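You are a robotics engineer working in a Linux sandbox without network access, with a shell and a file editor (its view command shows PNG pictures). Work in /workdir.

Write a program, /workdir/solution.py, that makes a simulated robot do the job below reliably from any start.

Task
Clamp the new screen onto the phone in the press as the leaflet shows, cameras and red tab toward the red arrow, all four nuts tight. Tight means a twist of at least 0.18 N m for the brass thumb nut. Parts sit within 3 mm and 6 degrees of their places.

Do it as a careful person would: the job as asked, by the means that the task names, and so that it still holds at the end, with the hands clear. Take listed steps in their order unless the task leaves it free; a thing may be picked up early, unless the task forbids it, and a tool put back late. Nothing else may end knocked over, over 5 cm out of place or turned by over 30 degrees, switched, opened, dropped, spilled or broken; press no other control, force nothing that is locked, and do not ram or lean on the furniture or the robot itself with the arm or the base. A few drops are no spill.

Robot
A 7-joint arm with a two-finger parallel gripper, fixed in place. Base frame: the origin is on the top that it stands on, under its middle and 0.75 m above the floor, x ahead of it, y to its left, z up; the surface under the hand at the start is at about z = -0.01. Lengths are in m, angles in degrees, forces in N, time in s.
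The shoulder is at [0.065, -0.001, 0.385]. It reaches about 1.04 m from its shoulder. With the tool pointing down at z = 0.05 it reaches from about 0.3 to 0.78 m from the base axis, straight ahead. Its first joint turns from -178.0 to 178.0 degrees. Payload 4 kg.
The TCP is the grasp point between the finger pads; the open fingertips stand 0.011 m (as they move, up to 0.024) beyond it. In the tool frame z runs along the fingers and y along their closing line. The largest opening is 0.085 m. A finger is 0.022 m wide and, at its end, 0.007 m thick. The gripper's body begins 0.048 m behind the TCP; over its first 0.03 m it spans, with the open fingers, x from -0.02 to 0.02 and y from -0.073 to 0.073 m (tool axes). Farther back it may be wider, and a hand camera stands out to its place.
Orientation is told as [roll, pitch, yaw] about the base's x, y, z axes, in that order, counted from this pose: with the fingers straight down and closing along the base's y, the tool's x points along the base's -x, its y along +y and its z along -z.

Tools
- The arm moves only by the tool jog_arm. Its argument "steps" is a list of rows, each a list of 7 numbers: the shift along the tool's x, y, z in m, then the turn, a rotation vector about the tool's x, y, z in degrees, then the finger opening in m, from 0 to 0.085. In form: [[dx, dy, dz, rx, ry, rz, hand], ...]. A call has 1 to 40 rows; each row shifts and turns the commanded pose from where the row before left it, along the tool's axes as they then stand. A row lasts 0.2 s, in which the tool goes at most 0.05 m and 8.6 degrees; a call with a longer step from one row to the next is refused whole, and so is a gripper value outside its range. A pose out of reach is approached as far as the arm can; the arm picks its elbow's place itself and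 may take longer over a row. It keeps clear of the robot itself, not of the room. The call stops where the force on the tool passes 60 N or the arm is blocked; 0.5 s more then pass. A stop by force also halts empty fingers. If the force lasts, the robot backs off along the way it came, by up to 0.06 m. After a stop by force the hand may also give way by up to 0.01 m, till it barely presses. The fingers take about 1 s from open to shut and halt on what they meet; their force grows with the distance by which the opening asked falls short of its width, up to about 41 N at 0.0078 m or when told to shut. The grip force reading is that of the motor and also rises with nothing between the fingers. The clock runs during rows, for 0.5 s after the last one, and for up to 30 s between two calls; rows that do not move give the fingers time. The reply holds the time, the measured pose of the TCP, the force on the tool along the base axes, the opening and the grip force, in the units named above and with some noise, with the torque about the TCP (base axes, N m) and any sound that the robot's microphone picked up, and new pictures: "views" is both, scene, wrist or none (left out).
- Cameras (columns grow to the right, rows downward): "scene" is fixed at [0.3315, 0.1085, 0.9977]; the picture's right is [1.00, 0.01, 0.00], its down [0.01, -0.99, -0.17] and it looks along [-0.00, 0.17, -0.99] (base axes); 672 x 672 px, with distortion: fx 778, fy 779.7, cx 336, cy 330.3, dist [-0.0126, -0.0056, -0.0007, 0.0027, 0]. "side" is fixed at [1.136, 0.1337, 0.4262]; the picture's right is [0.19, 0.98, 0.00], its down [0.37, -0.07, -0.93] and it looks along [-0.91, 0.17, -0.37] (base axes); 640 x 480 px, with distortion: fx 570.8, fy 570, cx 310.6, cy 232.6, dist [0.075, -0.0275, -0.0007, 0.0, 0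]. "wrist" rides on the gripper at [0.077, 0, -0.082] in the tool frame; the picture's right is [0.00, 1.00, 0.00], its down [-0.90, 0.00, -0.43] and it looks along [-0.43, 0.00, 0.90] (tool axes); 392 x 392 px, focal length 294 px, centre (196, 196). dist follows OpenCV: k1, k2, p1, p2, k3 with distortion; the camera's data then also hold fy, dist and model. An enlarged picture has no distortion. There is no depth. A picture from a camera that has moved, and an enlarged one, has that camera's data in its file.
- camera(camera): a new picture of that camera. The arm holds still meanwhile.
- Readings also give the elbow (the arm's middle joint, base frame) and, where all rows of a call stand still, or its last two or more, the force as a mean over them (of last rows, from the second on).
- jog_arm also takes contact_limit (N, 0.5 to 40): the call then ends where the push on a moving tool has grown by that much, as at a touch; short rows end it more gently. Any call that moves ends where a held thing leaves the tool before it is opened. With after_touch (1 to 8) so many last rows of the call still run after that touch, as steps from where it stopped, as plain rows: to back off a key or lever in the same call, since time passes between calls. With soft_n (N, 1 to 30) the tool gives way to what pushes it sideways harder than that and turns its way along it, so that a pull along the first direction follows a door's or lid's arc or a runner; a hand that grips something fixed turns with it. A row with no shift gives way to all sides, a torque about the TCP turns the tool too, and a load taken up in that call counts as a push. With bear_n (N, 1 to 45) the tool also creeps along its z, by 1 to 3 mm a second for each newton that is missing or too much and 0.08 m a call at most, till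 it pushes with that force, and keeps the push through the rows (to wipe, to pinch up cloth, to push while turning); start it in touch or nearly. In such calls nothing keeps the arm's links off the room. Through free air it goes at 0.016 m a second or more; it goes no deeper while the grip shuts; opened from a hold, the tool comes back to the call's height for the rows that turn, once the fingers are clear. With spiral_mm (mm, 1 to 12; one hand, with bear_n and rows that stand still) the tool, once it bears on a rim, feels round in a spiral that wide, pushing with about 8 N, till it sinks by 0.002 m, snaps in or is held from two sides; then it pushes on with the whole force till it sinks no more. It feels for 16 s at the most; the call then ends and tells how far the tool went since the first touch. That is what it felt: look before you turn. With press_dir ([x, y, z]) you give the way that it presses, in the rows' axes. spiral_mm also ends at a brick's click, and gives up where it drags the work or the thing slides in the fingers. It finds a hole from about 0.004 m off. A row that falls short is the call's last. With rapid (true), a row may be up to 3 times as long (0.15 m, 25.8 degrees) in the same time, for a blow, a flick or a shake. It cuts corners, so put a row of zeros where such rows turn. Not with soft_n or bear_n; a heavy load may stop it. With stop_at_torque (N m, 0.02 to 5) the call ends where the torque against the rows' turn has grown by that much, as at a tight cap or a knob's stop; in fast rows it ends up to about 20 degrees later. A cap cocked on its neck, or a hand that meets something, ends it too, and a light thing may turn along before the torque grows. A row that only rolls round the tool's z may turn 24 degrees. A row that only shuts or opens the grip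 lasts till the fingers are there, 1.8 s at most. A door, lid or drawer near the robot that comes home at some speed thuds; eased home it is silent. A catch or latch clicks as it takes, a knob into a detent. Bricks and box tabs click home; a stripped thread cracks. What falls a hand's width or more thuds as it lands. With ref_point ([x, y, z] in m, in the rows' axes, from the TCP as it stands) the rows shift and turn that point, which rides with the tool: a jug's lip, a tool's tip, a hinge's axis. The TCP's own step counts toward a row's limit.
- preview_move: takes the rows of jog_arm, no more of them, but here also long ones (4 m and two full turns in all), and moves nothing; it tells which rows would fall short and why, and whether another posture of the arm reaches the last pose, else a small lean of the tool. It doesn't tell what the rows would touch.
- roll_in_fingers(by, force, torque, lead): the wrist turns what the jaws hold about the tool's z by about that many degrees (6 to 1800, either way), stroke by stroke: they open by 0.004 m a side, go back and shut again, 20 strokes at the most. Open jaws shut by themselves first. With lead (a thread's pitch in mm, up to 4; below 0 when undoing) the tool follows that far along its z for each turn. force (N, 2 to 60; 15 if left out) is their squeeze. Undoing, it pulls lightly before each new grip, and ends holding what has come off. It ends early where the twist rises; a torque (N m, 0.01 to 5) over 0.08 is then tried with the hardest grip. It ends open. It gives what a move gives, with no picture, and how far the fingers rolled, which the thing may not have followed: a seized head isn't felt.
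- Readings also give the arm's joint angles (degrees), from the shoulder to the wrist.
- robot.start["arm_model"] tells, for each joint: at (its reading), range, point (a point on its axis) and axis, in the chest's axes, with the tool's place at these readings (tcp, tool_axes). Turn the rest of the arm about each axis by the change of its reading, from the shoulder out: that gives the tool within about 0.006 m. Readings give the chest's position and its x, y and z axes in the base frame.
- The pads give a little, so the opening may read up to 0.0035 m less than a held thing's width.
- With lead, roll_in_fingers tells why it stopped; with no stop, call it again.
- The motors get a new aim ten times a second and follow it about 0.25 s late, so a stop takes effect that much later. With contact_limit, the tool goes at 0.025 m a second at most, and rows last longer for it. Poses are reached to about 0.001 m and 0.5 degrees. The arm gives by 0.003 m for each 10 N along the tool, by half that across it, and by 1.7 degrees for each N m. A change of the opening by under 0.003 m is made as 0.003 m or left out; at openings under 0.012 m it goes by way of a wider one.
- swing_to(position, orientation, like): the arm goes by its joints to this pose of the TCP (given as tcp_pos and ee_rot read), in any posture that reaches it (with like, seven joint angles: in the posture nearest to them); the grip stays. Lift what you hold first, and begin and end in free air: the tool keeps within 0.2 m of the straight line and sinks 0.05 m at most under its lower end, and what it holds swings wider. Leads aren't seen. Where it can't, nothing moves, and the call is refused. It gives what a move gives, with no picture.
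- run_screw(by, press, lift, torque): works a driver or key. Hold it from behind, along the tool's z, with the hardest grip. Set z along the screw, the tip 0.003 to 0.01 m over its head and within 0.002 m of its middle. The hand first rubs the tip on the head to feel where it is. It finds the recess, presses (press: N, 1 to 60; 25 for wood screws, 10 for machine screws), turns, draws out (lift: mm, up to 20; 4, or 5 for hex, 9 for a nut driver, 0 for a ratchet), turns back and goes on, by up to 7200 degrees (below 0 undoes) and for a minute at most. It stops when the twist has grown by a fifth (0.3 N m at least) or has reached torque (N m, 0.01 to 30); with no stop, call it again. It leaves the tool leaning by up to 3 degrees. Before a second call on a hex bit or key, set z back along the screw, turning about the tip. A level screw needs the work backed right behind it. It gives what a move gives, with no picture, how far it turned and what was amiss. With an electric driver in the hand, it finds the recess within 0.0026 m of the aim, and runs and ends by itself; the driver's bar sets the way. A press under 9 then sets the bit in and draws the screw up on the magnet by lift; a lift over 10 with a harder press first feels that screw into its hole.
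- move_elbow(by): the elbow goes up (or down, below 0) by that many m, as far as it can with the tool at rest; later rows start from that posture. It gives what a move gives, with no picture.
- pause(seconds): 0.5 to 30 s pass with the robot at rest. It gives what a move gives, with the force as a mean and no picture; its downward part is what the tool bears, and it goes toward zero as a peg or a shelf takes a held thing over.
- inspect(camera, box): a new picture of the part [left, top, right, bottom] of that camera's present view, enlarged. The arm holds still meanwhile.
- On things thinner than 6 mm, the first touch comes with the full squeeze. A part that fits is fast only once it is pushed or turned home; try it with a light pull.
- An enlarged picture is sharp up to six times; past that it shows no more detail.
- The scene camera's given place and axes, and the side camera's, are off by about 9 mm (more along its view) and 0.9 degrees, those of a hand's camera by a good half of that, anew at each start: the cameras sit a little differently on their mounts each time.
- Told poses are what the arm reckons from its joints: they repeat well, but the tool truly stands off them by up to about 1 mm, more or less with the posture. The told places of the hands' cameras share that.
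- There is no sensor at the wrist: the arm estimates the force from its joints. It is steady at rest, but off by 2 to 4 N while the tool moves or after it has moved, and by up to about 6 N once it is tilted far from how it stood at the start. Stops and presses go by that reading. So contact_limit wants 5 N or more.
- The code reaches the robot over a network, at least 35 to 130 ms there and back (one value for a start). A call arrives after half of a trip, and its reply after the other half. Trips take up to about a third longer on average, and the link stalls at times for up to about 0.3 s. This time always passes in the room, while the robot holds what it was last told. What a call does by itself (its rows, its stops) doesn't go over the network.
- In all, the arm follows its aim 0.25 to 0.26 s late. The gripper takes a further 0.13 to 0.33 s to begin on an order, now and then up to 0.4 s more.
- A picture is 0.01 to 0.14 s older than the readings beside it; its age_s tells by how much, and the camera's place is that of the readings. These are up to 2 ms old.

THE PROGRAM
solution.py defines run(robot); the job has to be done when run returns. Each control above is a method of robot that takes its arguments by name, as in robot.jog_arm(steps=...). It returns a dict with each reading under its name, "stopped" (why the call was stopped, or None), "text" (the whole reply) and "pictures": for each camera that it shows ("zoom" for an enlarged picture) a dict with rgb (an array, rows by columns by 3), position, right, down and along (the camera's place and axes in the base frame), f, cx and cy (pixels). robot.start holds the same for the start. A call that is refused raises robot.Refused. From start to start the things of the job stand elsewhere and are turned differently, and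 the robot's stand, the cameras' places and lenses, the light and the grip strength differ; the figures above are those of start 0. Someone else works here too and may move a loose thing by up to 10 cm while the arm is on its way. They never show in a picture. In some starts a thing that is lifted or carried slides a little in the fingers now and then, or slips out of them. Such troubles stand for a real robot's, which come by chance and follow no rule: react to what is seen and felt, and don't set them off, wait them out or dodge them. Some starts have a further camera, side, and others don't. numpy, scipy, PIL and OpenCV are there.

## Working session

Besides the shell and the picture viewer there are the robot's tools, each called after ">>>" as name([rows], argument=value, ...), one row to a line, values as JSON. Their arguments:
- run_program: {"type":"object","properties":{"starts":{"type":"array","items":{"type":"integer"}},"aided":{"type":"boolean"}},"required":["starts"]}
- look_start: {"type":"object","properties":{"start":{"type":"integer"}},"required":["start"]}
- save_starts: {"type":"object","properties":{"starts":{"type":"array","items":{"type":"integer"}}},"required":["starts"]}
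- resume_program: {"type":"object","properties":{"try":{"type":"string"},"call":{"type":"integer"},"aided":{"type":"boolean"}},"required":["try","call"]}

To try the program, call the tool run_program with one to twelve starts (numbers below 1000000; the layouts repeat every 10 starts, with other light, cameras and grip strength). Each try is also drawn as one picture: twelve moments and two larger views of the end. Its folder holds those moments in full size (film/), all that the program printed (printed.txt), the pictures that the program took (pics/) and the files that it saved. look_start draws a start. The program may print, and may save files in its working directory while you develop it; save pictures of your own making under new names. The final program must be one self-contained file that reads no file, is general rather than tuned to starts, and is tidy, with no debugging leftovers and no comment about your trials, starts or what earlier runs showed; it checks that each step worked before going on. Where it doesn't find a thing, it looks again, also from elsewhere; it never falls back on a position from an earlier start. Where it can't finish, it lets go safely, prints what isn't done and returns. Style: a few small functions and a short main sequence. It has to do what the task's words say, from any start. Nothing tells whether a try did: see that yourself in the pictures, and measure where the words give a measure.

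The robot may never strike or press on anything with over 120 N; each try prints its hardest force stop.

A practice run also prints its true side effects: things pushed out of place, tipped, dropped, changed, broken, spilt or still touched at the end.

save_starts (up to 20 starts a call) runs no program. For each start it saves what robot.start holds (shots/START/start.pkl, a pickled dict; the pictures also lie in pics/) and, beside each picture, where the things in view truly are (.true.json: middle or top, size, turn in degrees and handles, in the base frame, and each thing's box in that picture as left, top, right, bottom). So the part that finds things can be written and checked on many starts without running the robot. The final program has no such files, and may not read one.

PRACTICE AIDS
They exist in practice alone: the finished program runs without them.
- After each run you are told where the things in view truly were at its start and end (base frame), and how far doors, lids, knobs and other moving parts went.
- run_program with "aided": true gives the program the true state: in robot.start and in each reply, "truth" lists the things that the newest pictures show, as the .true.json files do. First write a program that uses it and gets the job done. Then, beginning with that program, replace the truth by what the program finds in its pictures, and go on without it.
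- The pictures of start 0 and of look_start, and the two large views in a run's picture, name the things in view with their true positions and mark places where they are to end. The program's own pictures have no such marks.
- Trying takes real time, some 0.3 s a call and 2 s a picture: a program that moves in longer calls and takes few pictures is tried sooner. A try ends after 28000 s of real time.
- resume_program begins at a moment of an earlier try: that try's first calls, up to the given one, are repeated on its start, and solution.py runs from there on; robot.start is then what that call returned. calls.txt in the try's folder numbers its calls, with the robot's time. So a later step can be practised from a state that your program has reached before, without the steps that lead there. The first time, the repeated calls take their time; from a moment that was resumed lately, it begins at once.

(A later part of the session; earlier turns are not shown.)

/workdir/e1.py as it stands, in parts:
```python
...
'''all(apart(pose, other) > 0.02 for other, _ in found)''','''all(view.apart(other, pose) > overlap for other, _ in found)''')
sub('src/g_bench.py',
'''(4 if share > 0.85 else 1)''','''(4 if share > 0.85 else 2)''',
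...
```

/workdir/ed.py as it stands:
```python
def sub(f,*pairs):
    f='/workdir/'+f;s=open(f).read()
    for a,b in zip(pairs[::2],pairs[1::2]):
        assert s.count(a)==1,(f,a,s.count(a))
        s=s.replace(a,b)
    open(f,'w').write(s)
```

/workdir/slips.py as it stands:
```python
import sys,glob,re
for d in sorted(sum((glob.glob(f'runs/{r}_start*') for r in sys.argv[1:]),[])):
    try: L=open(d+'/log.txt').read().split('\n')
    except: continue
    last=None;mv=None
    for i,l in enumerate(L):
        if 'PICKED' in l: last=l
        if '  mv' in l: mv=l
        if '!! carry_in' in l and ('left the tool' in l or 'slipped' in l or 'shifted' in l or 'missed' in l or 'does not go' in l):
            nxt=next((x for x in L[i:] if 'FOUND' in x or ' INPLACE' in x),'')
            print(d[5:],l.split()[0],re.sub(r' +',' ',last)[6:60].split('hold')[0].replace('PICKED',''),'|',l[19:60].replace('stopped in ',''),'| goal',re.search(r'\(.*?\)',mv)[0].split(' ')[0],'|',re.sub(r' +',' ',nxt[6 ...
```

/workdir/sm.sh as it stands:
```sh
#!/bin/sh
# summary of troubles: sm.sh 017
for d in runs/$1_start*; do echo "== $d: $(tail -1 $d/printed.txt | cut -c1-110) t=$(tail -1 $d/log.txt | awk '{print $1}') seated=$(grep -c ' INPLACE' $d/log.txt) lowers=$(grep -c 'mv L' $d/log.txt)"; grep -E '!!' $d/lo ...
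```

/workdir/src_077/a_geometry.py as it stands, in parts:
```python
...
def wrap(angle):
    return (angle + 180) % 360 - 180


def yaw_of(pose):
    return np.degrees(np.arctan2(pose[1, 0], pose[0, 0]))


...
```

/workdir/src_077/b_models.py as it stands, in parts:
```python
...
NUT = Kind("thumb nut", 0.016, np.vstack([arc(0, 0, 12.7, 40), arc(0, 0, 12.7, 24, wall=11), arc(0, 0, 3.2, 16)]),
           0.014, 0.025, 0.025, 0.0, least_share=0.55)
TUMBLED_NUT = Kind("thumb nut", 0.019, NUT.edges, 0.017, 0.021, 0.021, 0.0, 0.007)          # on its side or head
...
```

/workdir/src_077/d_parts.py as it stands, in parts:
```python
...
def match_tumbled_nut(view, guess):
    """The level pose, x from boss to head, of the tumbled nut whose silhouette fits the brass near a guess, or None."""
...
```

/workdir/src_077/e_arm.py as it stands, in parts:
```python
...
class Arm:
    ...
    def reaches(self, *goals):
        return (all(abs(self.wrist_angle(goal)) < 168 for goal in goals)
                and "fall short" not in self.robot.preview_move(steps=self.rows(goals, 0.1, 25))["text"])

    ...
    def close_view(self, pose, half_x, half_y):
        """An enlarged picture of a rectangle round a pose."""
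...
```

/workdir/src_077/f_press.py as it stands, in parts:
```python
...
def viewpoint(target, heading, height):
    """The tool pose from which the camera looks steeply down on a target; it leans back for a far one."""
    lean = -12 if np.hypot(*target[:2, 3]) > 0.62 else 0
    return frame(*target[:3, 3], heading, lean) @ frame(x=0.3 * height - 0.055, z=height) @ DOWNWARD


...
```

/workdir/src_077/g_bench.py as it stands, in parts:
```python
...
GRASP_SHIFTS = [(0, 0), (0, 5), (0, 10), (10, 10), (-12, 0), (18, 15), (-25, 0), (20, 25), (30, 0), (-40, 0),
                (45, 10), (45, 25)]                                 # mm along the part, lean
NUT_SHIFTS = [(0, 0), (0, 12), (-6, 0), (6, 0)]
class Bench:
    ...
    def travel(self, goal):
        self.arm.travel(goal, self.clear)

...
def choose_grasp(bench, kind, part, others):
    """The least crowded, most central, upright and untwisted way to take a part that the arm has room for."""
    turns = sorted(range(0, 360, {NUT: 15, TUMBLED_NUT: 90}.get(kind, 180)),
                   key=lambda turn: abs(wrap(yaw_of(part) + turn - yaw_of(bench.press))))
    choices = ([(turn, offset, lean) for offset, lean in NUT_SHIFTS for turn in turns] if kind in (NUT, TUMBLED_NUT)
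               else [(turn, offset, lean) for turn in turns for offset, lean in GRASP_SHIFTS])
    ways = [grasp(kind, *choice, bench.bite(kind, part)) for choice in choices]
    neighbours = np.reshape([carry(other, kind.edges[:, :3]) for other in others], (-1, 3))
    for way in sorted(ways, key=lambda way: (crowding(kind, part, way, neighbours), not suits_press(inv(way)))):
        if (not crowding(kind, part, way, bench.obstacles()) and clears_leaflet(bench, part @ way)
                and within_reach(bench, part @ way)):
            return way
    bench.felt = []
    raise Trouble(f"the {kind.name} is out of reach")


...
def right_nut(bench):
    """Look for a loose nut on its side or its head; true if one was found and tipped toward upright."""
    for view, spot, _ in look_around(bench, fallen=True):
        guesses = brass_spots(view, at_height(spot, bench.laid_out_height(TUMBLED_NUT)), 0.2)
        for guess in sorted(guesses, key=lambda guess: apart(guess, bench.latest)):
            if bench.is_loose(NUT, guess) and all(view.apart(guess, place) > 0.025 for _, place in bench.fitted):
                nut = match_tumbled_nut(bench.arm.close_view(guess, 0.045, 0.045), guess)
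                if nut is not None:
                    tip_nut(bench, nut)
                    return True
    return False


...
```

>>> run_program(starts=[1017,100,101,102,103,104,105,106,107,108,109,110])

```text
start 1017: the program ran to its end; ended at 1441 s after 440 calls; force stops 0; side effects: none; picture: runs/078_start1017/film.png
truly, at the start (base frame, m): black rubber cushion middle [0.151, 0.435, 0.003], turned -19.0 degrees; screenless phone middle [0.122, 0.348, 0.004], turned -19.0 degrees; new screen middle [0.094, 0.264, 0.002], turned -19.0 degrees; orange silicone pad middle [0.533, 0.204, 0.003], turned -5.0 degrees; pressure plate middle [0.541, 0.292, 0.005], turned -5.0 degrees; red clamp bar middle [0.548, 0.372, 0.005], turned -5.0 degrees; red clamp bar middle [0.553, 0.425, 0.005], turned -5.0 degrees; brass thumb nut middle [0.406, 0.22, -0.002], turned -87.0 degrees; brass thumb nut middle [0.288, 0.234, -0.002], turned 153.0 degrees; brass thumb nut middle [0.412, 0.151, -0.002], turned -64.0 degrees; brass thumb nut middle [0.349, 0.148, -0.002], turned 5.0 degrees; grey phone mat middle [0.122, 0.35, -0.005], turned -19.0 degrees; screen box middle [-0.18, 0.425, 0.015], turned -4.0 degrees
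truly, at the end (base frame, m): black rubber cushion middle [0.345, 0.35, 0.008], turned 0.0 degrees; screenless phone middle [0.345, 0.35, 0.014], turned 0.0 degrees; new screen middle [0.345, 0.35, 0.018], turned 0.0 degrees; orange silicone pad middle [0.345, 0.35, 0.023], turned 0.0 degrees; pressure plate middle [0.345, 0.35, 0.031], turned 0.0 degrees; red clamp bar middle [0.383, 0.35, 0.041], turned 90.0 degrees; red clamp bar middle [0.306, 0.35, 0.041], turned 90.0 degrees; brass thumb nut middle [0.307, 0.302, 0.054], turned 84.0 degrees; brass thumb nut middle [0.307, 0.398, 0.054], turned 107.0 degrees; brass thumb nut middle [0.383, 0.398, 0.054], turned -171.0 degrees; brass thumb nut middle [0.383, 0.302, 0.054], turned 167.0 degrees; grey press parts mat middle [0.542, 0.308, -0.005], turned -5.0 degrees; screen press leaflet middle [0.347, 0.619, 0.123], turned -1.0 degrees; grey phone mat middle [0.122, 0.35, -0.005], turned -19.0 degrees; return label middle [0.75, 0.434, 0.043], turned 0.0 degrees; wall charger middle [0.747, 0.342, 0.001], turned 0.0 degrees
truly, parts that move: teal mailer left inner wall turns from 90 (shut) to 0 (open) degrees: 0 at the start, 0 to 0 on the way, 0 at the end
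The screen is clamped and all four nuts are tight.

start 100: the program ran to its end; ended at 1470 s after 435 calls; force stops 0; side effects: none; picture: runs/078_start100/film.png
truly, at the start (base frame, m): black rubber cushion middle [0.134, 0.414, 0.003], turned -1.0 degrees; screenless phone middle [0.132, 0.322, 0.004], turned -1.0 degrees; new screen middle [0.13, 0.234, 0.002], turned -1.0 degrees; orange silicone pad middle [0.58, 0.198, 0.003], turned 9.0 degrees; pressure plate middle [0.566, 0.285, 0.005], turned 9.0 degrees; red clamp bar middle [0.553, 0.364, 0.005], turned 9.0 degrees; red clamp bar middle [0.545, 0.418, 0.005], turned 9.0 degrees; brass thumb nut middle [0.263, 0.461, -0.002], turned 42.0 degrees; brass thumb nut middle [0.419, 0.463, -0.002], turned -123.0 degrees; brass thumb nut middle [0.359, 0.181, -0.002], turned -174.0 degrees; brass thumb nut middle [0.318, 0.24, -0.002], turned -26.0 degrees; grey press parts mat middle [0.563, 0.301, -0.005], turned 9.0 degrees; wall charger middle [0.747, 0.342, 0.001], turned 0.0 degrees; sleeved phone middle [0.748, 0.228, -0.001], turned 90.0 degrees; return label middle [0.75, 0.434, 0.043], turned 0.0 degrees; screen press leaflet middle [0.327, 0.619, 0.123], turned 2.0 degrees
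truly, at the end (base frame, m): black rubber cushion middle [0.345, 0.35, 0.008], turned 0.0 degrees; screenless phone middle [0.345, 0.35, 0.014], turned 0.0 degrees; new screen middle [0.345, 0.35, 0.018], turned 0.0 degrees; orange silicone pad middle [0.344, 0.35, 0.023], turned 0.0 degrees; pressure plate middle [0.345, 0.35, 0.031], turned 0.0 degrees; red clamp bar middle [0.383, 0.35, 0.041], turned 90.0 degrees; red clamp bar middle [0.308, 0.351, 0.041], turned 90.0 degrees; brass thumb nut middle [0.307, 0.398, 0.054], turned -22.0 degrees; brass thumb nut middle [0.383, 0.398, 0.054], turned -125.0 degrees; brass thumb nut middle [0.383, 0.302, 0.054], turned 0.0 degrees; brass thumb nut middle [0.307, 0.302, 0.054], turned -120.0 degrees; screen press leaflet middle [0.327, 0.619, 0.123], turned 2.0 degrees; grey press parts mat middle [0.563, 0.301, -0.005], turned 9.0 degrees; grey phone mat middle [0.132, 0.324, -0.005], turned -1.0 degrees; return label middle [0.75, 0.434, 0.043], turned 0.0 degrees; wall charger middle [0.747, 0.342, 0.001], turned 0.0 degrees
The screen is clamped and all four nuts are tight.

start 101: the program ran to its end; ended at 1950 s after 739 calls; force stops 0; side effects: none; picture: runs/078_start101/film.png
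truly, at the start (base frame, m): black rubber cushion middle [0.317, -0.09, 0.013], turned -39.0 degrees; screenless phone middle [0.259, -0.161, 0.014], turned -39.0 degrees; new screen middle [0.203, -0.229, 0.012], turned -39.0 degrees; orange silicone pad middle [0.48, -0.536, 0.013], turned -40.0 degrees; pressure plate middle [0.537, -0.469, 0.015], turned -40.0 degrees; red clamp bar middle [0.588, -0.408, 0.015], turned -40.0 degrees; red clamp bar middle [0.623, -0.366, 0.015], turned -40.0 degrees; brass thumb nut middle [0.33, -0.383, 0.008], turned 164.0 degrees; brass thumb nut middle [0.262, -0.35, 0.008], turned 159.0 degrees; brass thumb nut middle [0.462, -0.157, 0.008], turned 95.0 degrees; brass thumb nut middle [0.544, -0.242, 0.008], turned 113.0 degrees; screen press leaflet middle [0.607, -0.099, 0.133], turned -41.0 degrees; grey phone mat middle [0.26, -0.16, 0.005], turned -39.0 degrees
truly, at the end (base frame, m): black rubber cushion middle [0.421, -0.28, 0.018], turned -45.0 degrees; screenless phone middle [0.421, -0.28, 0.023], turned -45.0 degrees; new screen middle [0.421, -0.279, 0.028], turned -45.0 degrees; orange silicone pad middle [0.42, -0.279, 0.033], turned -45.0 degrees; pressure plate middle [0.421, -0.28, 0.041], turned -45.0 degrees; red clamp bar middle [0.447, -0.307, 0.051], turned -136.0 degrees; red clamp bar middle [0.394, -0.252, 0.051], turned 45.0 degrees; brass thumb nut middle [0.36, -0.286, 0.064], turned -36.0 degrees; brass thumb nut middle [0.428, -0.219, 0.064], turned -21.0 degrees; brass thumb nut middle [0.414, -0.34, 0.064], turned 106.0 degrees; brass thumb nut middle [0.481, -0.272, 0.064], turned 11.0 degrees; screen press leaflet middle [0.607, -0.099, 0.133], turned -41.0 degrees; grey press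 parts mat middle [0.547, -0.457, 0.005], turned -40.0 degrees; grey phone mat middle [0.26, -0.16, 0.005], turned -39.0 degrees; return label middle [0.766, -0.506, 0.053], turned -45.0 degrees; wall charger middle [0.699, -0.569, 0.011], turned -45.0 degrees
truly, parts that move: teal mailer left inner wall turns from 90 (shut) to 0 (open) degrees: 0 at the start, 0 to 0 on the way, 0 at the end
The screen is clamped and all four nuts are tight.

start 102: the program ran to its end; ended at 1366 s after 404 calls; force stops 0; side effects: none; picture: runs/078_start102/film.png
truly, at the start (base frame, m): black rubber cushion middle [0.158, 0.39, 0.003], turned 1.0 degrees; screenless phone middle [0.159, 0.298, 0.004], turned 1.0 degrees; new screen middle [0.161, 0.21, 0.002], turned 1.0 degrees; orange silicone pad middle [0.582, 0.208, 0.003], turned 9.0 degrees; pressure plate middle [0.568, 0.295, 0.005], turned 9.0 degrees; red clamp bar middle [0.556, 0.374, 0.005], turned 9.0 degrees; red clamp bar middle [0.548, 0.427, 0.005], turned 9.0 degrees; brass thumb nut middle [0.172, 0.506, -0.002], turned 42.0 degrees; brass thumb nut middle [0.304, 0.225, -0.002], turned -69.0 degrees; brass thumb nut middle [0.436, 0.253, -0.002], turned 76.0 degrees; brass thumb nut middle [0.356, 0.205, -0.002], turned -60.0 degrees; screen press leaflet middle [0.433, 0.589, 0.123], turned 0.0 degrees; grey phone mat middle [0.159, 0.3, -0.005], turned 1.0 degrees
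truly, at the end (base frame, m): black rubber cushion middle [0.345, 0.35, 0.008], turned 0.0 degrees; screenless phone middle [0.345, 0.35, 0.014], turned 0.0 degrees; new screen middle [0.345, 0.35, 0.019], turned 0.0 degrees; orange silicone pad middle [0.345, 0.35, 0.023], turned 0.0 degrees; pressure plate middle [0.345, 0.35, 0.031], turned 0.0 degrees; red clamp bar middle [0.383, 0.351, 0.041], turned 91.0 degrees; red clamp bar middle [0.307, 0.35, 0.041], turned 91.0 degrees; brass thumb nut middle [0.383, 0.302, 0.054], turned 173.0 degrees; brass thumb nut middle [0.383, 0.398, 0.054], turned -106.0 degrees; brass thumb nut middle [0.307, 0.398, 0.054], turned 157.0 degrees; brass thumb nut middle [0.307, 0.302, 0.054], turned 93.0 degrees; screen press leaflet middle [0.433, 0.589, 0.123], turned 0.0 degrees; grey phone mat middle [0.159, 0.3, -0.005], turned 1.0 degrees; grey press parts mat middle [0.566, 0.311, -0.005], turned 9.0 degrees; return label middle [0.75, 0.434, 0.043], turned 0.0 degrees; wall charger middle [0.747, 0.342, 0.001], turned 0.0 degrees
truly, parts that move: teal mailer left inner wall turns from 90 (shut) to 0 (open) degrees: 0 at the start, 0 to 0 on the way, 0 at the end
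The screen is clamped and all four nuts are tight.

start 103: the program ran to its end; ended at 1335 s after 404 calls; force stops 0; side effects: none; picture: runs/078_start103/film.png
truly, at the start (base frame, m): black rubber cushion middle [0.301, -0.111, 0.013], turned -40.0 degrees; screenless phone middle [0.242, -0.181, 0.014], turned -40.0 degrees; new screen middle [0.185, -0.248, 0.012], turned -40.0 degrees; orange silicone pad middle [0.473, -0.494, 0.013], turned -48.0 degrees; pressure plate middle [0.538, -0.434, 0.015], turned -48.0 degrees; red clamp bar middle [0.597, -0.38, 0.015], turned -48.0 degrees; red clamp bar middle [0.637, -0.344, 0.015], turned -48.0 degrees; brass thumb nut middle [0.286, -0.311, 0.008], turned 119.0 degrees; brass thumb nut middle [0.534, -0.218, 0.008], turned -75.0 degrees; brass thumb nut middle [0.354, -0.374, 0.008], turned 108.0 degrees; brass thumb nut middle [0.267, -0.382, 0.008], turned -99.0 degrees; grey press parts mat middle [0.549, -0.423, 0.005], turned -48.0 degrees; grey phone mat middle [0.243, -0.179, 0.005], turned -40.0 degrees; screen press leaflet middle [0.578, -0.066, 0.133], turned -43.0 degrees
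truly, at the end (base frame, m): black rubber cushion middle [0.42, -0.279, 0.018], turned -45.0 degrees; screenless phone middle [0.421, -0.279, 0.024], turned -45.0 degrees; new screen middle [0.421, -0.279, 0.029], turned -45.0 degrees; orange silicone pad middle [0.42, -0.279, 0.033], turned -45.0 degrees; pressure plate middle [0.421, -0.28, 0.041], turned -45.0 degrees; red clamp bar middle [0.448, -0.305, 0.051], turned 45.0 degrees; red clamp bar middle [0.394, -0.253, 0.051], turned 46.0 degrees; brass thumb nut middle [0.36, -0.286, 0.064], turned -91.0 degrees; brass thumb nut middle [0.482, -0.272, 0.064], turned -88.0 degrees; brass thumb nut middle [0.428, -0.218, 0.064], turned 112.0 degrees; brass thumb nut middle [0.414, -0.34, 0.064], turned -112.0 degrees; grey press parts mat middle [0.549, -0.423, 0.005], turned -48.0 degrees; screen press leaflet middle [0.578, -0.066, 0.133], turned -43.0 degrees; grey phone mat middle [0.243, -0.179, 0.005], turned -40.0 degrees; return label middle [0.767, -0.506, 0.053], turned -45.0 degrees; wall charger middle [0.699, -0.569, 0.011], turned -45.0 degrees
The screen is clamped and all four nuts are tight.

start 104: the program ran to its end; ended at 1398 s after 398 calls; force stops 0; side effects: none; picture: runs/078_start104/film.png
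truly, at the start (base frame, m): black rubber cushion middle [0.158, 0.389, 0.003], turned 2.0 degrees; screenless phone middle [0.161, 0.297, 0.004], turned 2.0 degrees; new screen middle [0.165, 0.209, 0.002], turned 2.0 degrees; orange silicone pad middle [0.536, 0.217, 0.003], turned -17.0 degrees; pressure plate middle [0.562, 0.301, 0.005], turned -17.0 degrees; red clamp bar middle [0.585, 0.377, 0.005], turned -17.0 degrees; red clamp bar middle [0.601, 0.429, 0.005], turned -17.0 degrees; brass thumb nut middle [0.391, 0.193, -0.002], turned 78.0 degrees; brass thumb nut middle [0.383, 0.474, -0.002], turned -124.0 degrees; brass thumb nut middle [0.222, 0.475, -0.002], turned -60.0 degrees; brass thumb nut middle [0.285, 0.174, -0.002], turned -36.0 degrees; grey press parts mat middle [0.566, 0.316, -0.005], turned -17.0 degrees; grey phone mat middle [0.161, 0.299, -0.005], turned 2.0 degrees
truly, at the end (base frame, m): black rubber cushion middle [0.345, 0.35, 0.008], turned 0.0 degrees; screenless phone middle [0.345, 0.35, 0.014], turned 0.0 degrees; new screen middle [0.345, 0.35, 0.018], turned 0.0 degrees; orange silicone pad middle [0.345, 0.35, 0.023], turned 0.0 degrees; pressure plate middle [0.345, 0.35, 0.031], turned 0.0 degrees; red clamp bar middle [0.383, 0.351, 0.041], turned 91.0 degrees; red clamp bar middle [0.308, 0.351, 0.041], turned 90.0 degrees; brass thumb nut middle [0.383, 0.302, 0.054], turned -96.0 degrees; brass thumb nut middle [0.383, 0.398, 0.054], turned -108.0 degrees; brass thumb nut middle [0.307, 0.398, 0.054], turned -118.0 degrees; brass thumb nut middle [0.307, 0.302, 0.054], turned 128.0 degrees; screen press leaflet middle [0.386, 0.62, 0.123], turned -2.0 degrees; grey phone mat middle [0.161, 0.299, -0.005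], turned 2.0 degrees; grey press parts mat middle [0.566, 0.316, -0.005], turned -17.0 degrees; return label middle [0.75, 0.434, 0.043], turned 0.0 degrees; wall charger middle [0.747, 0.342, 0.001], turned 0.0 degrees
The screen is clamped and all four nuts are tight.

start 105: the program ran to its end; ended at 1653 s after 591 calls; force stops 0; side effects: none; picture: runs/078_start105/film.png
truly, at the start (base frame, m): black rubber cushion middle [0.307, -0.118, 0.013], turned -43.0 degrees; screenless phone middle [0.244, -0.185, 0.014], turned -43.0 degrees; new screen middle [0.183, -0.249, 0.012], turned -43.0 degrees; orange silicone pad middle [0.479, -0.504, 0.013], turned -38.0 degrees; pressure plate middle [0.532, -0.434, 0.015], turned -38.0 degrees; red clamp bar middle [0.581, -0.371, 0.015], turned -38.0 degrees; red clamp bar middle [0.614, -0.328, 0.015], turned -38.0 degrees; brass thumb nut middle [0.414, -0.107, 0.008], turned -4.0 degrees; brass thumb nut middle [0.313, -0.364, 0.008], turned -16.0 degrees; brass thumb nut middle [0.364, -0.423, 0.008], turned -12.0 degrees; brass thumb nut middle [0.234, -0.363, 0.008], turned 137.0 degrees; grey phone mat middle [0.245, -0.183, 0.005], turned -43.0 degrees; grey press parts mat middle [0.542, -0.422, 0.005], turned -38.0 degrees; screen press leaflet middle [0.623, -0.11, 0.133], turned -45.0 degrees
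truly, at the end (base frame, m): black rubber cushion middle [0.421, -0.279, 0.018], turned -45.0 degrees; screenless phone middle [0.421, -0.279, 0.024], turned -45.0 degrees; new screen middle [0.421, -0.279, 0.028], turned -45.0 degrees; orange silicone pad middle [0.421, -0.28, 0.033], turned -45.0 degrees; pressure plate middle [0.421, -0.279, 0.041], turned -45.0 degrees; red clamp bar middle [0.448, -0.306, 0.051], turned 45.0 degrees; red clamp bar middle [0.394, -0.252, 0.051], turned 45.0 degrees; brass thumb nut middle [0.36, -0.286, 0.064], turned 160.0 degrees; brass thumb nut middle [0.481, -0.272, 0.064], turned -126.0 degrees; brass thumb nut middle [0.414, -0.34, 0.064], turned -24.0 degrees; brass thumb nut middle [0.428, -0.219, 0.064], turned -10.0 degrees; grey press parts mat middle [0.542, -0.422, 0.005], turned -38.0 degrees; screen press leaflet middle [0.623, -0.11, 0.133], turned -45.0 degrees; grey phone mat middle [0.245, -0.183, 0.005], turned -43.0 degrees; return label middle [0.766, -0.506, 0.053], turned -45.0 degrees; wall charger middle [0.699, -0.569, 0.011], turned -45.0 degrees
truly, parts that move: curing button slides from 0 (shut) to 2 (open) mm: -0 at the start, -0 to -0 on the way, -0 at the end
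The screen is clamped and all four nuts are tight.

start 106: the program ran to its end; ended at 1376 s after 387 calls; force stops 0; side effects: none; picture: runs/078_start106/film.png
truly, at the start (base frame, m): black rubber cushion middle [0.12, 0.431, 0.003], turned 9.0 degrees; screenless phone middle [0.134, 0.34, 0.004], turned 9.0 degrees; new screen middle [0.147, 0.253, 0.002], turned 9.0 degrees; orange silicone pad middle [0.566, 0.229, 0.003], turned 8.0 degrees; pressure plate middle [0.554, 0.316, 0.005], turned 8.0 degrees; red clamp bar middle [0.543, 0.396, 0.005], turned 8.0 degrees; red clamp bar middle [0.536, 0.449, 0.005], turned 8.0 degrees; brass thumb nut middle [0.301, 0.151, -0.002], turned 125.0 degrees; brass thumb nut middle [0.411, 0.457, -0.002], turned -74.0 degrees; brass thumb nut middle [0.326, 0.222, -0.002], turned -63.0 degrees; brass thumb nut middle [0.419, 0.199, -0.002], turned 46.0 degrees; screen press leaflet middle [0.332, 0.615, 0.123], turned -2.0 degrees; grey phone mat middle [0.134, 0.342, -0.005], turned 9.0 degrees
truly, at the end (base frame, m): black rubber cushion middle [0.345, 0.35, 0.008], turned 0.0 degrees; screenless phone middle [0.345, 0.35, 0.014], turned 0.0 degrees; new screen middle [0.345, 0.35, 0.018], turned 0.0 degrees; orange silicone pad middle [0.345, 0.35, 0.023], turned 0.0 degrees; pressure plate middle [0.345, 0.35, 0.031], turned 0.0 degrees; red clamp bar middle [0.383, 0.351, 0.041], turned 90.0 degrees; red clamp bar middle [0.307, 0.35, 0.041], turned 90.0 degrees; brass thumb nut middle [0.383, 0.302, 0.054], turned -43.0 degrees; brass thumb nut middle [0.383, 0.398, 0.054], turned -96.0 degrees; brass thumb nut middle [0.307, 0.398, 0.054], turned -123.0 degrees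; brass thumb nut middle [0.307, 0.302, 0.054], turned -144.0 degrees; screen press leaflet middle [0.332, 0.615, 0.123], turned -2.0 degrees; grey press parts mat middle [0.552, 0.332, -0.005], turned 8.0 degrees; grey phone mat middle [0.134, 0.342, -0.005], turned 9.0 degrees; return label middle [0.75, 0.434, 0.043], turned 0.0 degrees; wall charger middle [0.747, 0.342, 0.001], turned 0.0 degrees
truly, parts that move: teal mailer left inner wall turns from 90 (shut) to 0 (open) degrees: 0 at the start, 0 to 0 on the way, 0 at the end
The screen is clamped and all four nuts are tight.

start 107: the program ran to its end; ended at 1412 s after 441 calls; force stops 0; side effects: none; picture: runs/078_start107/film.png
truly, at the start (base frame, m): black rubber cushion middle [0.151, 0.435, 0.003], turned -19.0 degrees; screenless phone middle [0.122, 0.348, 0.004], turned -19.0 degrees; new screen middle [0.094, 0.264, 0.002], turned -19.0 degrees; orange silicone pad middle [0.533, 0.204, 0.003], turned -5.0 degrees; pressure plate middle [0.541, 0.292, 0.005], turned -5.0 degrees; red clamp bar middle [0.548, 0.371, 0.005], turned -5.0 degrees; red clamp bar middle [0.553, 0.425, 0.005], turned -5.0 degrees; brass thumb nut middle [0.406, 0.22, -0.002], turned -88.0 degrees; brass thumb nut middle [0.288, 0.233, -0.002], turned 153.0 degrees; brass thumb nut middle [0.412, 0.15, -0.002], turned -64.0 degrees; brass thumb nut middle [0.349, 0.148, -0.002], turned 5.0 degrees; grey press parts mat middle [0.542, 0.308, -0.005], turned -5.0 degrees; sleeved phone middle [0.748, 0.228, -0.001], turned 90.0 degrees; grey phone mat middle [0.123, 0.35, -0.005], turned -19.0 degrees; wall charger middle [0.747, 0.342, 0.001], turned 0.0 degrees
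truly, at the end (base frame, m): black rubber cushion middle [0.345, 0.35, 0.008], turned 0.0 degrees; screenless phone middle [0.345, 0.35, 0.014], turned 0.0 degrees; new screen middle [0.345, 0.35, 0.018], turned 0.0 degrees; orange silicone pad middle [0.345, 0.35, 0.023], turned 0.0 degrees; pressure plate middle [0.345, 0.35, 0.031], turned 0.0 degrees; red clamp bar middle [0.384, 0.35, 0.041], turned 90.0 degrees; red clamp bar middle [0.307, 0.349, 0.041], turned 90.0 degrees; brass thumb nut middle [0.307, 0.302, 0.054], turned 78.0 degrees; brass thumb nut middle [0.307, 0.398, 0.054], turned 95.0 degrees; brass thumb nut middle [0.383, 0.398, 0.054], turned -177.0 degrees; brass thumb nut middle [0.383, 0.302, 0.054], turned -175.0 degrees; grey press parts mat middle [0.542, 0.308, -0.005], turned -5.0 degrees; screen press leaflet middle [0.347, 0.619, 0.123], turned -1.0 degrees; grey phone mat middle [0.123, 0.35, -0.005], turned -19.0 degrees; wall charger middle [0.747, 0.342, 0.001], turned 0.0 degrees
truly, parts that move: teal mailer left inner wall turns from 90 (shut) to 0 (open) degrees: 0 at the start, 0 to 0 on the way, 0 at the end
The screen is clamped and all four nuts are tight.

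start 108: the program ran to its end; ended at 1486 s after 403 calls; force stops 0; side effects: none; picture: runs/078_start108/film.png
truly, at the start (base frame, m): black rubber cushion middle [0.277, -0.107, 0.013], turned -48.0 degrees; screenless phone middle [0.209, -0.169, 0.014], turned -48.0 degrees; new screen middle [0.144, -0.228, 0.012], turned -48.0 degrees; orange silicone pad middle [0.464, -0.519, 0.013], turned -41.0 degrees; pressure plate middle [0.523, -0.453, 0.015], turned -41.0 degrees; red clamp bar middle [0.576, -0.393, 0.015], turned -41.0 degrees; red clamp bar middle [0.611, -0.353, 0.015], turned -41.0 degrees; brass thumb nut middle [0.281, -0.308, 0.008], turned -128.0 degrees; brass thumb nut middle [0.423, -0.121, 0.008], turned 112.0 degrees; brass thumb nut middle [0.484, -0.203, 0.008], turned 64.0 degrees; brass thumb nut middle [0.34, -0.383, 0.008], turned -3.0 degrees; grey press parts mat middle [0.533, -0.441, 0.005], turned -41.0 degrees; grey phone mat middle [0.211, -0.167, 0.005], turned -48.0 degrees
truly, at the end (base frame, m): black rubber cushion middle [0.421, -0.279, 0.018], turned -45.0 degrees; screenless phone middle [0.421, -0.279, 0.024], turned -45.0 degrees; new screen middle [0.421, -0.279, 0.028], turned -45.0 degrees; orange silicone pad middle [0.421, -0.279, 0.033], turned -45.0 degrees; pressure plate middle [0.421, -0.279, 0.041], turned -45.0 degrees; red clamp bar middle [0.448, -0.307, 0.051], turned -135.0 degrees; red clamp bar middle [0.394, -0.253, 0.051], turned 45.0 degrees; brass thumb nut middle [0.36, -0.286, 0.064], turned 42.0 degrees; brass thumb nut middle [0.414, -0.34, 0.064], turned -64.0 degrees; brass thumb nut middle [0.481, -0.272, 0.064], turned -45.0 degrees; brass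 thumb nut middle [0.428, -0.219, 0.064], turned -138.0 degrees; grey press parts mat middle [0.533, -0.441, 0.005], turned -41.0 degrees; screen press leaflet middle [0.578, -0.062, 0.133], turned -46.0 degrees; grey phone mat middle [0.211, -0.167, 0.005], turned -48.0 degrees; return label middle [0.766, -0.506, 0.053], turned -45.0 degrees; wall charger middle [0.699, -0.569, 0.011], turned -45.0 degrees
truly, parts that move: curing button slides from 0 (shut) to 2 (open) mm: -0 at the start, -0 to -0 on the way, -0 at the end
The screen is clamped and all four nuts are tight.

start 109: the program ran to its end; ended at 1396 s after 396 calls; force stops 0; side effects: none; picture: runs/078_start109/film.png
truly, at the start (base frame, m): black rubber cushion middle [0.319, -0.068, 0.013], turned -32.0 degrees; screenless phone middle [0.27, -0.146, 0.014], turned -32.0 degrees; new screen middle [0.224, -0.221, 0.012], turned -32.0 degrees; orange silicone pad middle [0.439, -0.5, 0.013], turned -60.0 degrees; pressure plate middle [0.515, -0.457, 0.015], turned -60.0 degrees; red clamp bar middle [0.584, -0.417, 0.015], turned -60.0 degrees; red clamp bar middle [0.631, -0.39, 0.015], turned -60.0 degrees; brass thumb nut middle [0.473, -0.184, 0.008], turned 97.0 degrees; brass thumb nut middle [0.305, -0.314, 0.008], turned 154.0 degrees; brass thumb nut middle [0.354, -0.34, 0.008], turned 27.0 degrees; brass thumb nut middle [0.33, -0.411, 0.008], turned -62.0 degrees; screen press leaflet middle [0.642, -0.131, 0.133], turned -47.0 degrees; grey phone mat middle [0.271, -0.144, 0.005], turned -32.0 degrees; grey press parts mat middle [0.529, -0.449, 0.005], turned -60.0 degrees
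truly, at the end (base frame, m): black rubber cushion middle [0.42, -0.279, 0.018], turned -45.0 degrees; screenless phone middle [0.42, -0.279, 0.024], turned -45.0 degrees; new screen middle [0.421, -0.28, 0.028], turned -45.0 degrees; orange silicone pad middle [0.421, -0.28, 0.033], turned -45.0 degrees; pressure plate middle [0.42, -0.28, 0.041], turned -45.0 degrees; red clamp bar middle [0.448, -0.306, 0.051], turned 46.0 degrees; red clamp bar middle [0.393, -0.252, 0.051], turned 45.0 degrees; brass thumb nut middle [0.36, -0.286, 0.064], turned -150.0 degrees; brass thumb nut middle [0.414, -0.34, 0.064], turned -42.0 degrees; brass thumb nut middle [0.428, -0.219, 0.064], turned -115.0 degrees; brass thumb nut middle [0.481, -0.272, 0.064], turned -138.0 degrees; screen press leaflet middle [0.642, -0.131, 0.133], turned -47.0 degrees; grey press parts mat middle [0.529, -0.449, 0.005], turned -60.0 degrees; grey phone mat middle [0.271, -0.144, 0.005], turned -32.0 degrees; return label middle [0.766, -0.506, 0.053], turned -45.0 degrees; wall charger middle [0.699, -0.569, 0.011], turned -45.0 degrees
The screen is clamped and all four nuts are tight.

start 110: the program ran to its end; ended at 1408 s after 425 calls; force stops 0; side effects: none; picture: runs/078_start110/film.png
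truly, at the start (base frame, m): black rubber cushion middle [0.134, 0.414, 0.003], turned -1.0 degrees; screenless phone middle [0.132, 0.322, 0.004], turned -1.0 degrees; new screen middle [0.13, 0.234, 0.002], turned -1.0 degrees; orange silicone pad middle [0.58, 0.198, 0.003], turned 9.0 degrees; pressure plate middle [0.566, 0.285, 0.005], turned 9.0 degrees; red clamp bar middle [0.554, 0.364, 0.005], turned 9.0 degrees; red clamp bar middle [0.545, 0.417, 0.005], turned 9.0 degrees; brass thumb nut middle [0.263, 0.461, -0.002], turned 42.0 degrees; brass thumb nut middle [0.419, 0.463, -0.002], turned -123.0 degrees; brass thumb nut middle [0.359, 0.181, -0.002], turned -174.0 degrees; brass thumb nut middle [0.318, 0.24, -0.002], turned -26.0 degrees; grey press parts mat middle [0.563, 0.301, -0.005], turned 9.0 degrees; screen press leaflet middle [0.328, 0.619, 0.123], turned 2.0 degrees; grey phone mat middle [0.132, 0.324, -0.005], turned -1.0 degrees; wall charger middle [0.747, 0.342, 0.001], turned 0.0 degrees; return label middle [0.75, 0.434, 0.043], turned 0.0 degrees
truly, at the end (base frame, m): black rubber cushion middle [0.345, 0.35, 0.008], turned 0.0 degrees; screenless phone middle [0.345, 0.35, 0.014], turned 0.0 degrees; new screen middle [0.345, 0.35, 0.018], turned 0.0 degrees; orange silicone pad middle [0.345, 0.35, 0.023], turned 0.0 degrees; pressure plate middle [0.345, 0.35, 0.031], turned 0.0 degrees; red clamp bar middle [0.383, 0.351, 0.041], turned 90.0 degrees; red clamp bar middle [0.307, 0.35, 0.041], turned 91.0 degrees; brass thumb nut middle [0.383, 0.302, 0.054], turned -122.0 degrees; brass thumb nut middle [0.383, 0.398, 0.054], turned -131.0 degrees; brass thumb nut middle [0.307, 0.302, 0.054], turned 2.0 degrees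; brass thumb nut middle [0.307, 0.398, 0.054], turned -137.0 degrees; screen press leaflet middle [0.328, 0.619, 0.123], turned 2.0 degrees; grey press parts mat middle [0.563, 0.301, -0.005], turned 9.0 degrees; grey phone mat middle [0.132, 0.324, -0.005], turned -1.0 degrees; return label middle [0.75, 0.434, 0.043], turned 0.0 degrees; wall charger middle [0.747, 0.342, 0.001], turned 0.0 degrees
truly, parts that move: teal mailer left inner wall turns from 90 (shut) to 0 (open) degrees: 0 at the start, 0 to 0 on the way, 0 at the end
The screen is clamped and all four nuts are tight.
```

```bash
cd /workdir && ./sm.sh 078 14; python3 slips.py 078
```

```text
== runs/078_start100: The screen is clamped and all four nuts are tight. t=1469.3 seated=15 lowers=49
 124.2 !! ASIDE
 124.2 !! the new screen could not be taken by its middle
 475.2 !! the thumb nut is not where it was seen
== runs/078_start101: The screen is clamped and all four nuts are tight. t=1949.8 seated=15 lowers=58
 479.6 !! stopped in row 5: the held thing left the tool; the commanded pose is now the measured one
 956.4 !! tip_nut the thumb nut is out of reach
1061.9 !! tip_nut the thumb nut is out of reach
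1152.0 !! tip_nut the thumb nut is out of reach
1197.6 !! TIPPED (458.4,-201.3,18.7 y-45.09 t0.00)
1309.5 !! TIPPED (195.5,-235.1,18.7 y44.91 t0.00)
== runs/078_start1017: The screen is clamped and all four nuts are tight. t=1440.2 seated=15 lowers=49
 129.0 !! ASIDE
 129.0 !! the new screen could not be taken by its middle
== runs/078_start102: The screen is clamped and all four nuts are tight. t=1366.2 seated=15 lowers=48
== runs/078_start103: The screen is clamped and all four nuts are tight. t=1334.5 seated=15 lowers=49
== runs/078_start104: The screen is clamped and all four nuts are tight. t=1397.5 seated=15 lowers=47
 444.9 !! the thumb nut is not where it was seen
== runs/078_start105: The screen is clamped and all four nuts are tight. t=1652.9 seated=15 lowers=57
 276.3 !! stopped in row 6: the held thing left the tool; the commanded pose is now the measured one
 971.1 !! TIPPED (369.2,-432.4,19.5 y-45.07 t0.00)
1074.8 !! TIPPED (181.8,-255.8,19.5 y44.93 t0.00)
== runs/078_start106: The screen is clamped and all four nuts are tight. t=1375.0 seated=15 lowers=47
== runs/078_start107: The screen is clamped and all four nuts are tight. t=1411.9 seated=15 lowers=49
 125.2 !! ASIDE
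 125.2 !! the new screen could not be taken by its middle
== runs/078_start108: The screen is clamped and all four nuts are tight. t=1485.5 seated=15 lowers=46
== runs/078_start109: The screen is clamped and all four nuts are tight. t=1395.7 seated=15 lowers=48
== runs/078_start110: The screen is clamped and all four nuts are tight. t=1408.1 seated=15 lowers=49
 113.5 !! ASIDE
 113.5 !! the new screen could not be taken by its middle
078_start101 479.6   thumb nut (461.4,-157.0,15.7 y-45.30 t0.22) ho | row 5: the held thing left the | goal (461.2,-157.0,112.8 |  FOUND thumb nut (261.0,-350.1,15.9 y-45.09 t0.00)
078_start105 276.3   thumb nut (365.0,-423.1,16.1 y-45.10 t0.22) ho | row 6: the held thing left the | goal (483.4,-272.9,113.6 |  FOUND thumb nut (314.2,-364.1,16.5 y-45.07 t0.00) (415.2,-1
```

```bash
cd /workdir && awk '$1>940 && $1<1200' runs/078_start101/log.txt | grep -E 'brass|match|no reach|!!|PICKED|tipping' | cut -c1-200; grep PRESS runs/078_start101/log.txt;  awk '$1>920 && $1<1100' runs/078_start105/log.txt | grep -E 'brass|match|no reach|!!|PICKED|tipping' | cut -c1-200
```

```text
 955.1   brass (352.1,-267.0,18.7 y-45.09 t0.00) (424.3,-195.0,18.7 y-45.09 t0.00) (485.0,-255.9,18.7 y-45.09 t0.00)
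 956.4   brass (352.6,-268.3,18.7 y-45.09 t0.00) (429.1,-189.2,18.7 y-45.09 t0.00) (454.5,-214.7,18.7 y-45.09 t0.00) (489.8,-250.1,18.7 y-45.09 t0.00)
 956.4   match (454.5,-214.7,18.7 y-45.09 t0.00) (457.7,-207.3,18.7 y84.91 t0.00)
 956.4 !! pick_up the thumb nut is out of reach
 956.4 !! tip_nut the thumb nut is out of reach
 956.4 !! NOT IN PLACE thumb nut False
1061.9   brass (349.6,-266.1,18.7 y-45.09 t0.00) (426.1,-187.0,18.7 y-45.09 t0.00) (455.7,-216.8,18.7 y-45.09 t0.00) (486.8,-247.9,18.7 y-45.09 t0.00)
1061.9   match (455.7,-216.8,18.7 y-45.09 t0.00) (458.2,-207.2,18.7 y94.91 t0.00)
1061.9 !! pick_up the thumb nut is out of reach
1061.9 !! tip_nut the thumb nut is out of reach
1061.9 !! NOT IN PLACE thumb nut False
1152.0   brass (347.5,-263.5,18.7 y-45.09 t0.00) (339.0,-249.4,18.7 y-45.09 t0.00) (424.0,-184.4,18.7 y-45.09 t0.00) (456.5,-217.0,18.7 y-45.09 t0.00) (484.7,-245.3,18.7 y-45.09 t0.00)
1152.0   match (456.5,-217.0,18.7 y-45.09 t0.00) (456.8,-204.6,18.7 y-35.09 t0.00)
1152.0 !! pick_up the thumb nut is out of reach
1152.0 !! tip_nut the thumb nut is out of reach
1152.0 !! NOT IN PLACE thumb nut False
1153.5   brass (349.0,-262.3,18.7 y-45.09 t0.00) (421.3,-181.8,18.7 y-45.09 t0.00) (458.0,-218.7,18.7 y-45.09 t0.00) (483.4,-244.2,18.7 y-45.09 t0.00)
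1153.5   match (458.0,-218.7,18.7 y-45.09 t0.00) (458.4,-201.3,18.7 y-45.09 t0.00)
1163.8 PICKED thumb nut (458.5,-201.2,19.2 y-45.40 t0.10) hold [ 6.  -0.2  7.3] [ -0.   0. -90.]
1163.8    no reach (465.1,-551.3,25.9 y44.91 t58.00) 144
1163.8   tipping at (198.4,-225.2,28.0 y-45.09 t0.00) (207.2,-224.9,30.0 y44.91 t15.00) (188.2,-243.9,25.9 y44.91 t58.00)
1197.6 !! TIPPED (458.4,-201.3,18.7 y-45.09 t0.00)
  49.1 PRESS (420.4,-279.7,15.7 y-45.09 t0.00) [-9.3 -3.4 -1. ] [-0.8  0.1 -0.4]
 925.5   brass (331.6,-306.2,19.5 y-45.07 t0.00) (345.7,-297.7,19.5 y-45.07 t0.00)
 927.4   brass (337.2,-287.8,19.5 y-45.07 t0.00) (412.3,-210.1,19.5 y-45.07 t0.00)
 929.8   brass
 932.1   brass (366.7,-436.3,19.5 y-45.07 t0.00) (355.6,-269.4,19.5 y-45.07 t0.00) (432.1,-190.3,19.5 y-45.07 t0.00) (491.4,-249.8,19.5 y-45.07 t0.00)
 932.1   match (366.7,-436.3,19.5 y-45.07 t0.00) (369.2,-432.4,19.5 y-45.07 t0.00)
 940.8 PICKED thumb nut (369.6,-432.0,19.8 y-45.00 t0.28) hold [ 0.2 -0.   7.3] [0. 0. 0.]
 940.8   tipping at (183.6,-249.0,28.8 y44.93 t0.00) (188.1,-244.5,30.8 y44.93 t15.00) (169.1,-263.5,26.7 y44.93 t58.00)
 971.1 !! TIPPED (369.2,-432.4,19.5 y-45.07 t0.00)
1035.7   brass (181.1,-251.5,19.5 y-45.07 t0.00)
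1035.7   match (181.1,-251.5,19.5 y-45.07 t0.00) (181.8,-255.8,19.5 y44.93 t0.00)
1044.8 PICKED thumb nut (181.9,-255.9,19.8 y44.80 t0.00) hold [0.  0.2 8.1] [ -0.   0. -90.]
1044.8   tipping at (183.8,-248.8,29.7 y-45.07 t0.00) (188.1,-244.5,30.8 y44.93 t15.00) (169.1,-263.5,26.7 y44.93 t58.00)
1074.8 !! TIPPED (181.8,-255.8,19.5 y44.93 t0.00)
1097.6 PICKED thumb nut (176.1,-255.0,18.1 y-45.10 t0.10) hold [ 0.3 -0.  10.1] [0. 0. 0.]
```

```bash
cd /workdir && python3 - <<'E'
from ed import sub
sub('src/g_bench.py', '''    turns = sorted(range(0, 360, {NUT: 15, TUMBLED_NUT: 90}.get(kind, 180)),
                   key=lambda turn: abs(wrap(yaw_of(part) + turn - yaw_of(bench.press))))
    choices = ([(turn, offset, lean) for offset, lean in NUT_SHIFTS for turn in turns] if kind in (NUT, TUMBLED_NUT)
               else [(turn, offset, lean) for turn in turns for offset, lean in GRASP_SHIFTS])
''','''    turns = sorted(range(0, 360, 15), key=lambda turn: abs(wrap(yaw_of(part) + turn - yaw_of(bench.press))))
    if kind in (NUT, TUMBLED_NUT):
        choices = sorted(((turn, offset, lean) for offset, lean in NUT_SHIFTS for turn in turns),
                         key=lambda choice: kind is TUMBLED_NUT and choice[0] % 90 > 0)
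    else:
        choices = [(turn, offset, lean) for turn in turns if turn % 180 == 0 for offset, lean in GRASP_SHIFTS]
''',
'''                nut = match_tumbled_nut(bench.arm.close_view(guess, 0.045, 0.045), guess)
''','''                lookout = viewpoint(guess, yaw_of(guess), 0.25)
                if bench.arm.reaches(lookout):
                    bench.travel(lookout)
                nut = match_tumbled_nut(bench.arm.close_view(guess, 0.045, 0.045), guess)
''')
E
grep -E 'TURNED' runs/078_start101/log.txt | head -4;  ./rs.sh 078_start101 $(grep TURNED runs/078_start101/log.txt | sed -n 3p | awk '{print $1}') 10 11
```

```text
 461.7 TURNED [38.  48.  62.5] [ 0 1800 False
 676.1 TURNED [-38.   48.   62.5]  1800 False
 883.6 TURNED [-38.  -48.   62.5]  2160 False
1512.0 TURNED [ 38.  -48.   62.5]  2160 False
1361 solution.py
333 883.6 s jog_arm
334 886.2 s move_elbow
335 886.3 s preview_move
```

>>> resume_program(try="078_start101", call=333)

```text
start 101: the program ran to its end; ended at 1133 s after 190 calls; force stops 0; side effects: none; picture: runs/079_start101/film.png
truly, at the start (base frame, m): black rubber cushion middle [0.317, -0.09, 0.013], turned -39.0 degrees; screenless phone middle [0.259, -0.161, 0.014], turned -39.0 degrees; new screen middle [0.203, -0.229, 0.012], turned -39.0 degrees; orange silicone pad middle [0.48, -0.536, 0.013], turned -40.0 degrees; pressure plate middle [0.537, -0.469, 0.015], turned -40.0 degrees; red clamp bar middle [0.588, -0.408, 0.015], turned -40.0 degrees; red clamp bar middle [0.623, -0.366, 0.015], turned -40.0 degrees; brass thumb nut middle [0.33, -0.383, 0.008], turned 164.0 degrees; brass thumb nut middle [0.262, -0.35, 0.008], turned 159.0 degrees; brass thumb nut middle [0.462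, -0.157, 0.008], turned 95.0 degrees; brass thumb nut middle [0.544, -0.242, 0.008], turned 113.0 degrees; screen press leaflet middle [0.607, -0.099, 0.133], turned -41.0 degrees; grey phone mat middle [0.26, -0.16, 0.005], turned -39.0 degrees
truly, at the end (base frame, m): black rubber cushion middle [0.421, -0.28, 0.018], turned -45.0 degrees; screenless phone middle [0.421, -0.28, 0.024], turned -45.0 degrees; new screen middle [0.421, -0.279, 0.029], turned -45.0 degrees; orange silicone pad middle [0.42, -0.279, 0.034], turned -45.0 degrees; pressure plate middle [0.421, -0.28, 0.042], turned -45.0 degrees; red clamp bar middle [0.447, -0.307, 0.052], turned -136.0 degrees; red clamp bar middle [0.394, -0.252, 0.052], turned 45.0 degrees; brass thumb nut middle [0.36, -0.286, 0.064], turned 157.0 degrees; brass thumb nut middle [0.428, -0.219, 0.065], turned 157.0 degrees; brass thumb nut middle [0.414, -0.34, 0.07], turned -67.0 degrees; brass thumb nut middle [0.481, -0.272, 0.065], turned 112.0 degrees; grey press parts mat middle [0.547, -0.457, 0.005], turned -40.0 degrees; grey phone mat middle [0.26, -0.16, 0.005], turned -39.0 degrees; screen press leaflet middle [0.607, -0.099, 0.133], turned -41.0 degrees; wall charger middle [0.699, -0.569, 0.011], turned -45.0 degrees; sleeved phone middle [0.619, -0.651, 0.009], turned 45.0 degrees
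truly, parts that move: teal mailer left inner wall turns from 90 (shut) to 0 (open) degrees: 0 at the start, 0 to 0 on the way, 0 at the end
done
```

```bash
cd /workdir; grep -E 'brass|match|no reach|!!|PICKED|tipping|FOUND' runs/079_start101/log.txt | cut -c1-200
```

```text
 957.8 FOUND thumb nut
 963.6   brass (342.6,-289.5,18.7 y-45.09 t0.00) (460.1,-200.6,18.7 y-45.09 t0.00)
 965.4   match (460.1,-200.6,18.7 y-45.09 t0.00) (457.3,-200.6,18.7 y-45.09 t0.00)
 975.5 PICKED thumb nut (456.9,-200.9,19.1 y-45.00 t0.14) hold [ 6.  -0.2  7.3] [ -0.   0. -90.]
 975.5    no reach (465.3,-551.0,25.9 y44.91 t58.00) 110
 975.5    no reach (521.8,-483.5,25.9 y44.91 t58.00) 103
 975.5   tipping at (254.5,-157.3,28.0 y-45.09 t0.00) (263.4,-157.0,30.0 y44.91 t15.00) (244.3,-175.9,25.9 y44.91 t58.00)
1008.0 !! TIPPED (457.3,-200.6,18.7 y-45.09 t0.00)
1062.3 FOUND thumb nut
1065.9   brass (250.6,-164.0,18.7 y-45.09 t0.00)
1067.4   match (250.6,-164.0,18.7 y-45.09 t0.00) (252.0,-166.1,18.7 y44.91 t0.00)
1076.9 PICKED thumb nut (251.5,-165.7,18.5 y44.90 t0.00) hold [0.  0.1 9. ] [ -0.   0. -90.]
1076.9    no reach (465.3,-551.0,25.9 y44.91 t58.00) 111
1076.9    no reach (521.8,-483.5,25.9 y44.91 t58.00) 104
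1076.9   tipping at (259.0,-161.3,29.7 y-45.09 t0.00) (263.4,-157.0,30.0 y44.91 t15.00) (244.3,-175.9,25.9 y44.91 t58.00)
1108.0 !! TIPPED (252.0,-166.1,18.7 y44.91 t0.00)
1112.9 FOUND thumb nut (249.9,-168.4,16.0 y-45.09 t0.00)
1122.0 PICKED thumb nut (250.8,-169.4,19.3 y-44.80 t0.00) hold [-0.1 -0.  10.1] [0. 0. 0.]
```

```bash
cd /workdir && python3 slips.py 025 029 041 048 056 063 078 | cut -c1-200
```

```text
025_start25 634.9   thumb nut (363.4,-424.0,16.3 y-45.10 t0.10) ho | row 4: the held thing left the | goal (363.6,-424.0,113.2 |  FOUND thumb nut (363.8,-422.4,16.6 y-45.14 t0.00)
025_start29 140.6   new screen (223.8,-220.0,13.1 y-31.80 t0.32) h | the new screen has shifted in the fingers | goal (223.4,-220.3,41.3 |  FOUND new screen (224.0,-220.2,8.8 y-31.86 t0.00) (233.9,-2
029_start38 208.6   clamp bar (575.6,-391.6,20.2 y-41.10 t0.10) ho | row 4: the held thing left the | goal (575.1,-392.0,106.4 |  FOUND clamp bar (576.5,-389.2,35.4 y-41.35 t12.64) (612.8,-
029_start38 261.5   clamp bar (577.0,-390.0,20.1 y-41.30 t0.00) ho | row 8: the held thing left the | goal (447.3,-306.0,106.4 |  FOUND clamp bar (507.8,-361.0,38.0 y53.84 t17.99)
041_start51 174.4   pressure plate (537.0,-468.3,20.6 y-40.00 t0.2 | row 4: the held thing left the | goal (513.2,-371.3,74.8 |  FOUND pressure plate (517.4,-398.5,22.8 y-43.06 t14.00)
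041_start51 646.5   thumb nut (329.6,-381.1,14.2 y-45.00 t0.14) ho | row 5: the held thing left the | goal (329.4,-381.3,112.9 |  FOUND thumb nut (317.7,-395.7,15.8 y-44.93 t0.00) (262.0,-3
041_start55 68.4  black cushion (307.6,-117.3,15.5 y-43.60 t0.20) | the black cushion has shifted in the fing | goal (421.2,-279.7,27.2 |  INPLACE black cushion [0.2 0.1 0.4] [0. 0. 0.1]
048_start66 87.9  phone (134.0,339.0,7.4 y8.90 t0.14)  | row 4: the held thing left the | goal (216.0,349.7,60.6 |  FOUND phone (203.5,345.6,10.6 y4.34 t4.45)
048_start66 879.6   thumb nut (301.6,150.1,5.9 y-0.30 t0.14)  | row 5: the held thing left the | goal (383.5,301.9,103.2 |  FOUND thumb nut (341.1,215.3,6.0 y0.04 t0.00)
048_start67 280.9   clamp bar (552.6,424.7,8.3 y174.30 t0.22)  | row 4: the held thing left the | goal (552.4,424.5,95.9 |  FOUND clamp bar (549.3,395.8,33.1 y173.41 t36.74)
056_start71 181.3   pressure plate (537.2,-468.8,19.6 y-39.70 t0.1 | row 1: the held thing left the | goal (512.8,-371.1,74.7 |  FOUND pressure plate (539.6,-469.2,19.9 y-39.24 t0.00)
056_start81 207.3   clamp bar (588.0,-408.7,20.1 y-39.80 t0.10) ho | row 4: the held thing left the | goal (588.0,-408.8,106.4 |  FOUND clamp bar (608.2,-385.6,10.0 y-39.62 t3.55) (622.5,-3
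078_start101 479.6   thumb nut (461.4,-157.0,15.7 y-45.30 t0.22) ho | row 5: the held thing left the | goal (461.2,-157.0,112.8 |  FOUND thumb nut (261.0,-350.1,15.9 y-45.09 t0.00)
078_start105 276.3   thumb nut (365.0,-423.1,16.1 y-45.10 t0.22) ho | row 6: the held thing left the | goal (483.4,-272.9,113.6 |  FOUND thumb nut (314.2,-364.1,16.5 y-45.07 t0.00) (415.2,-1
```

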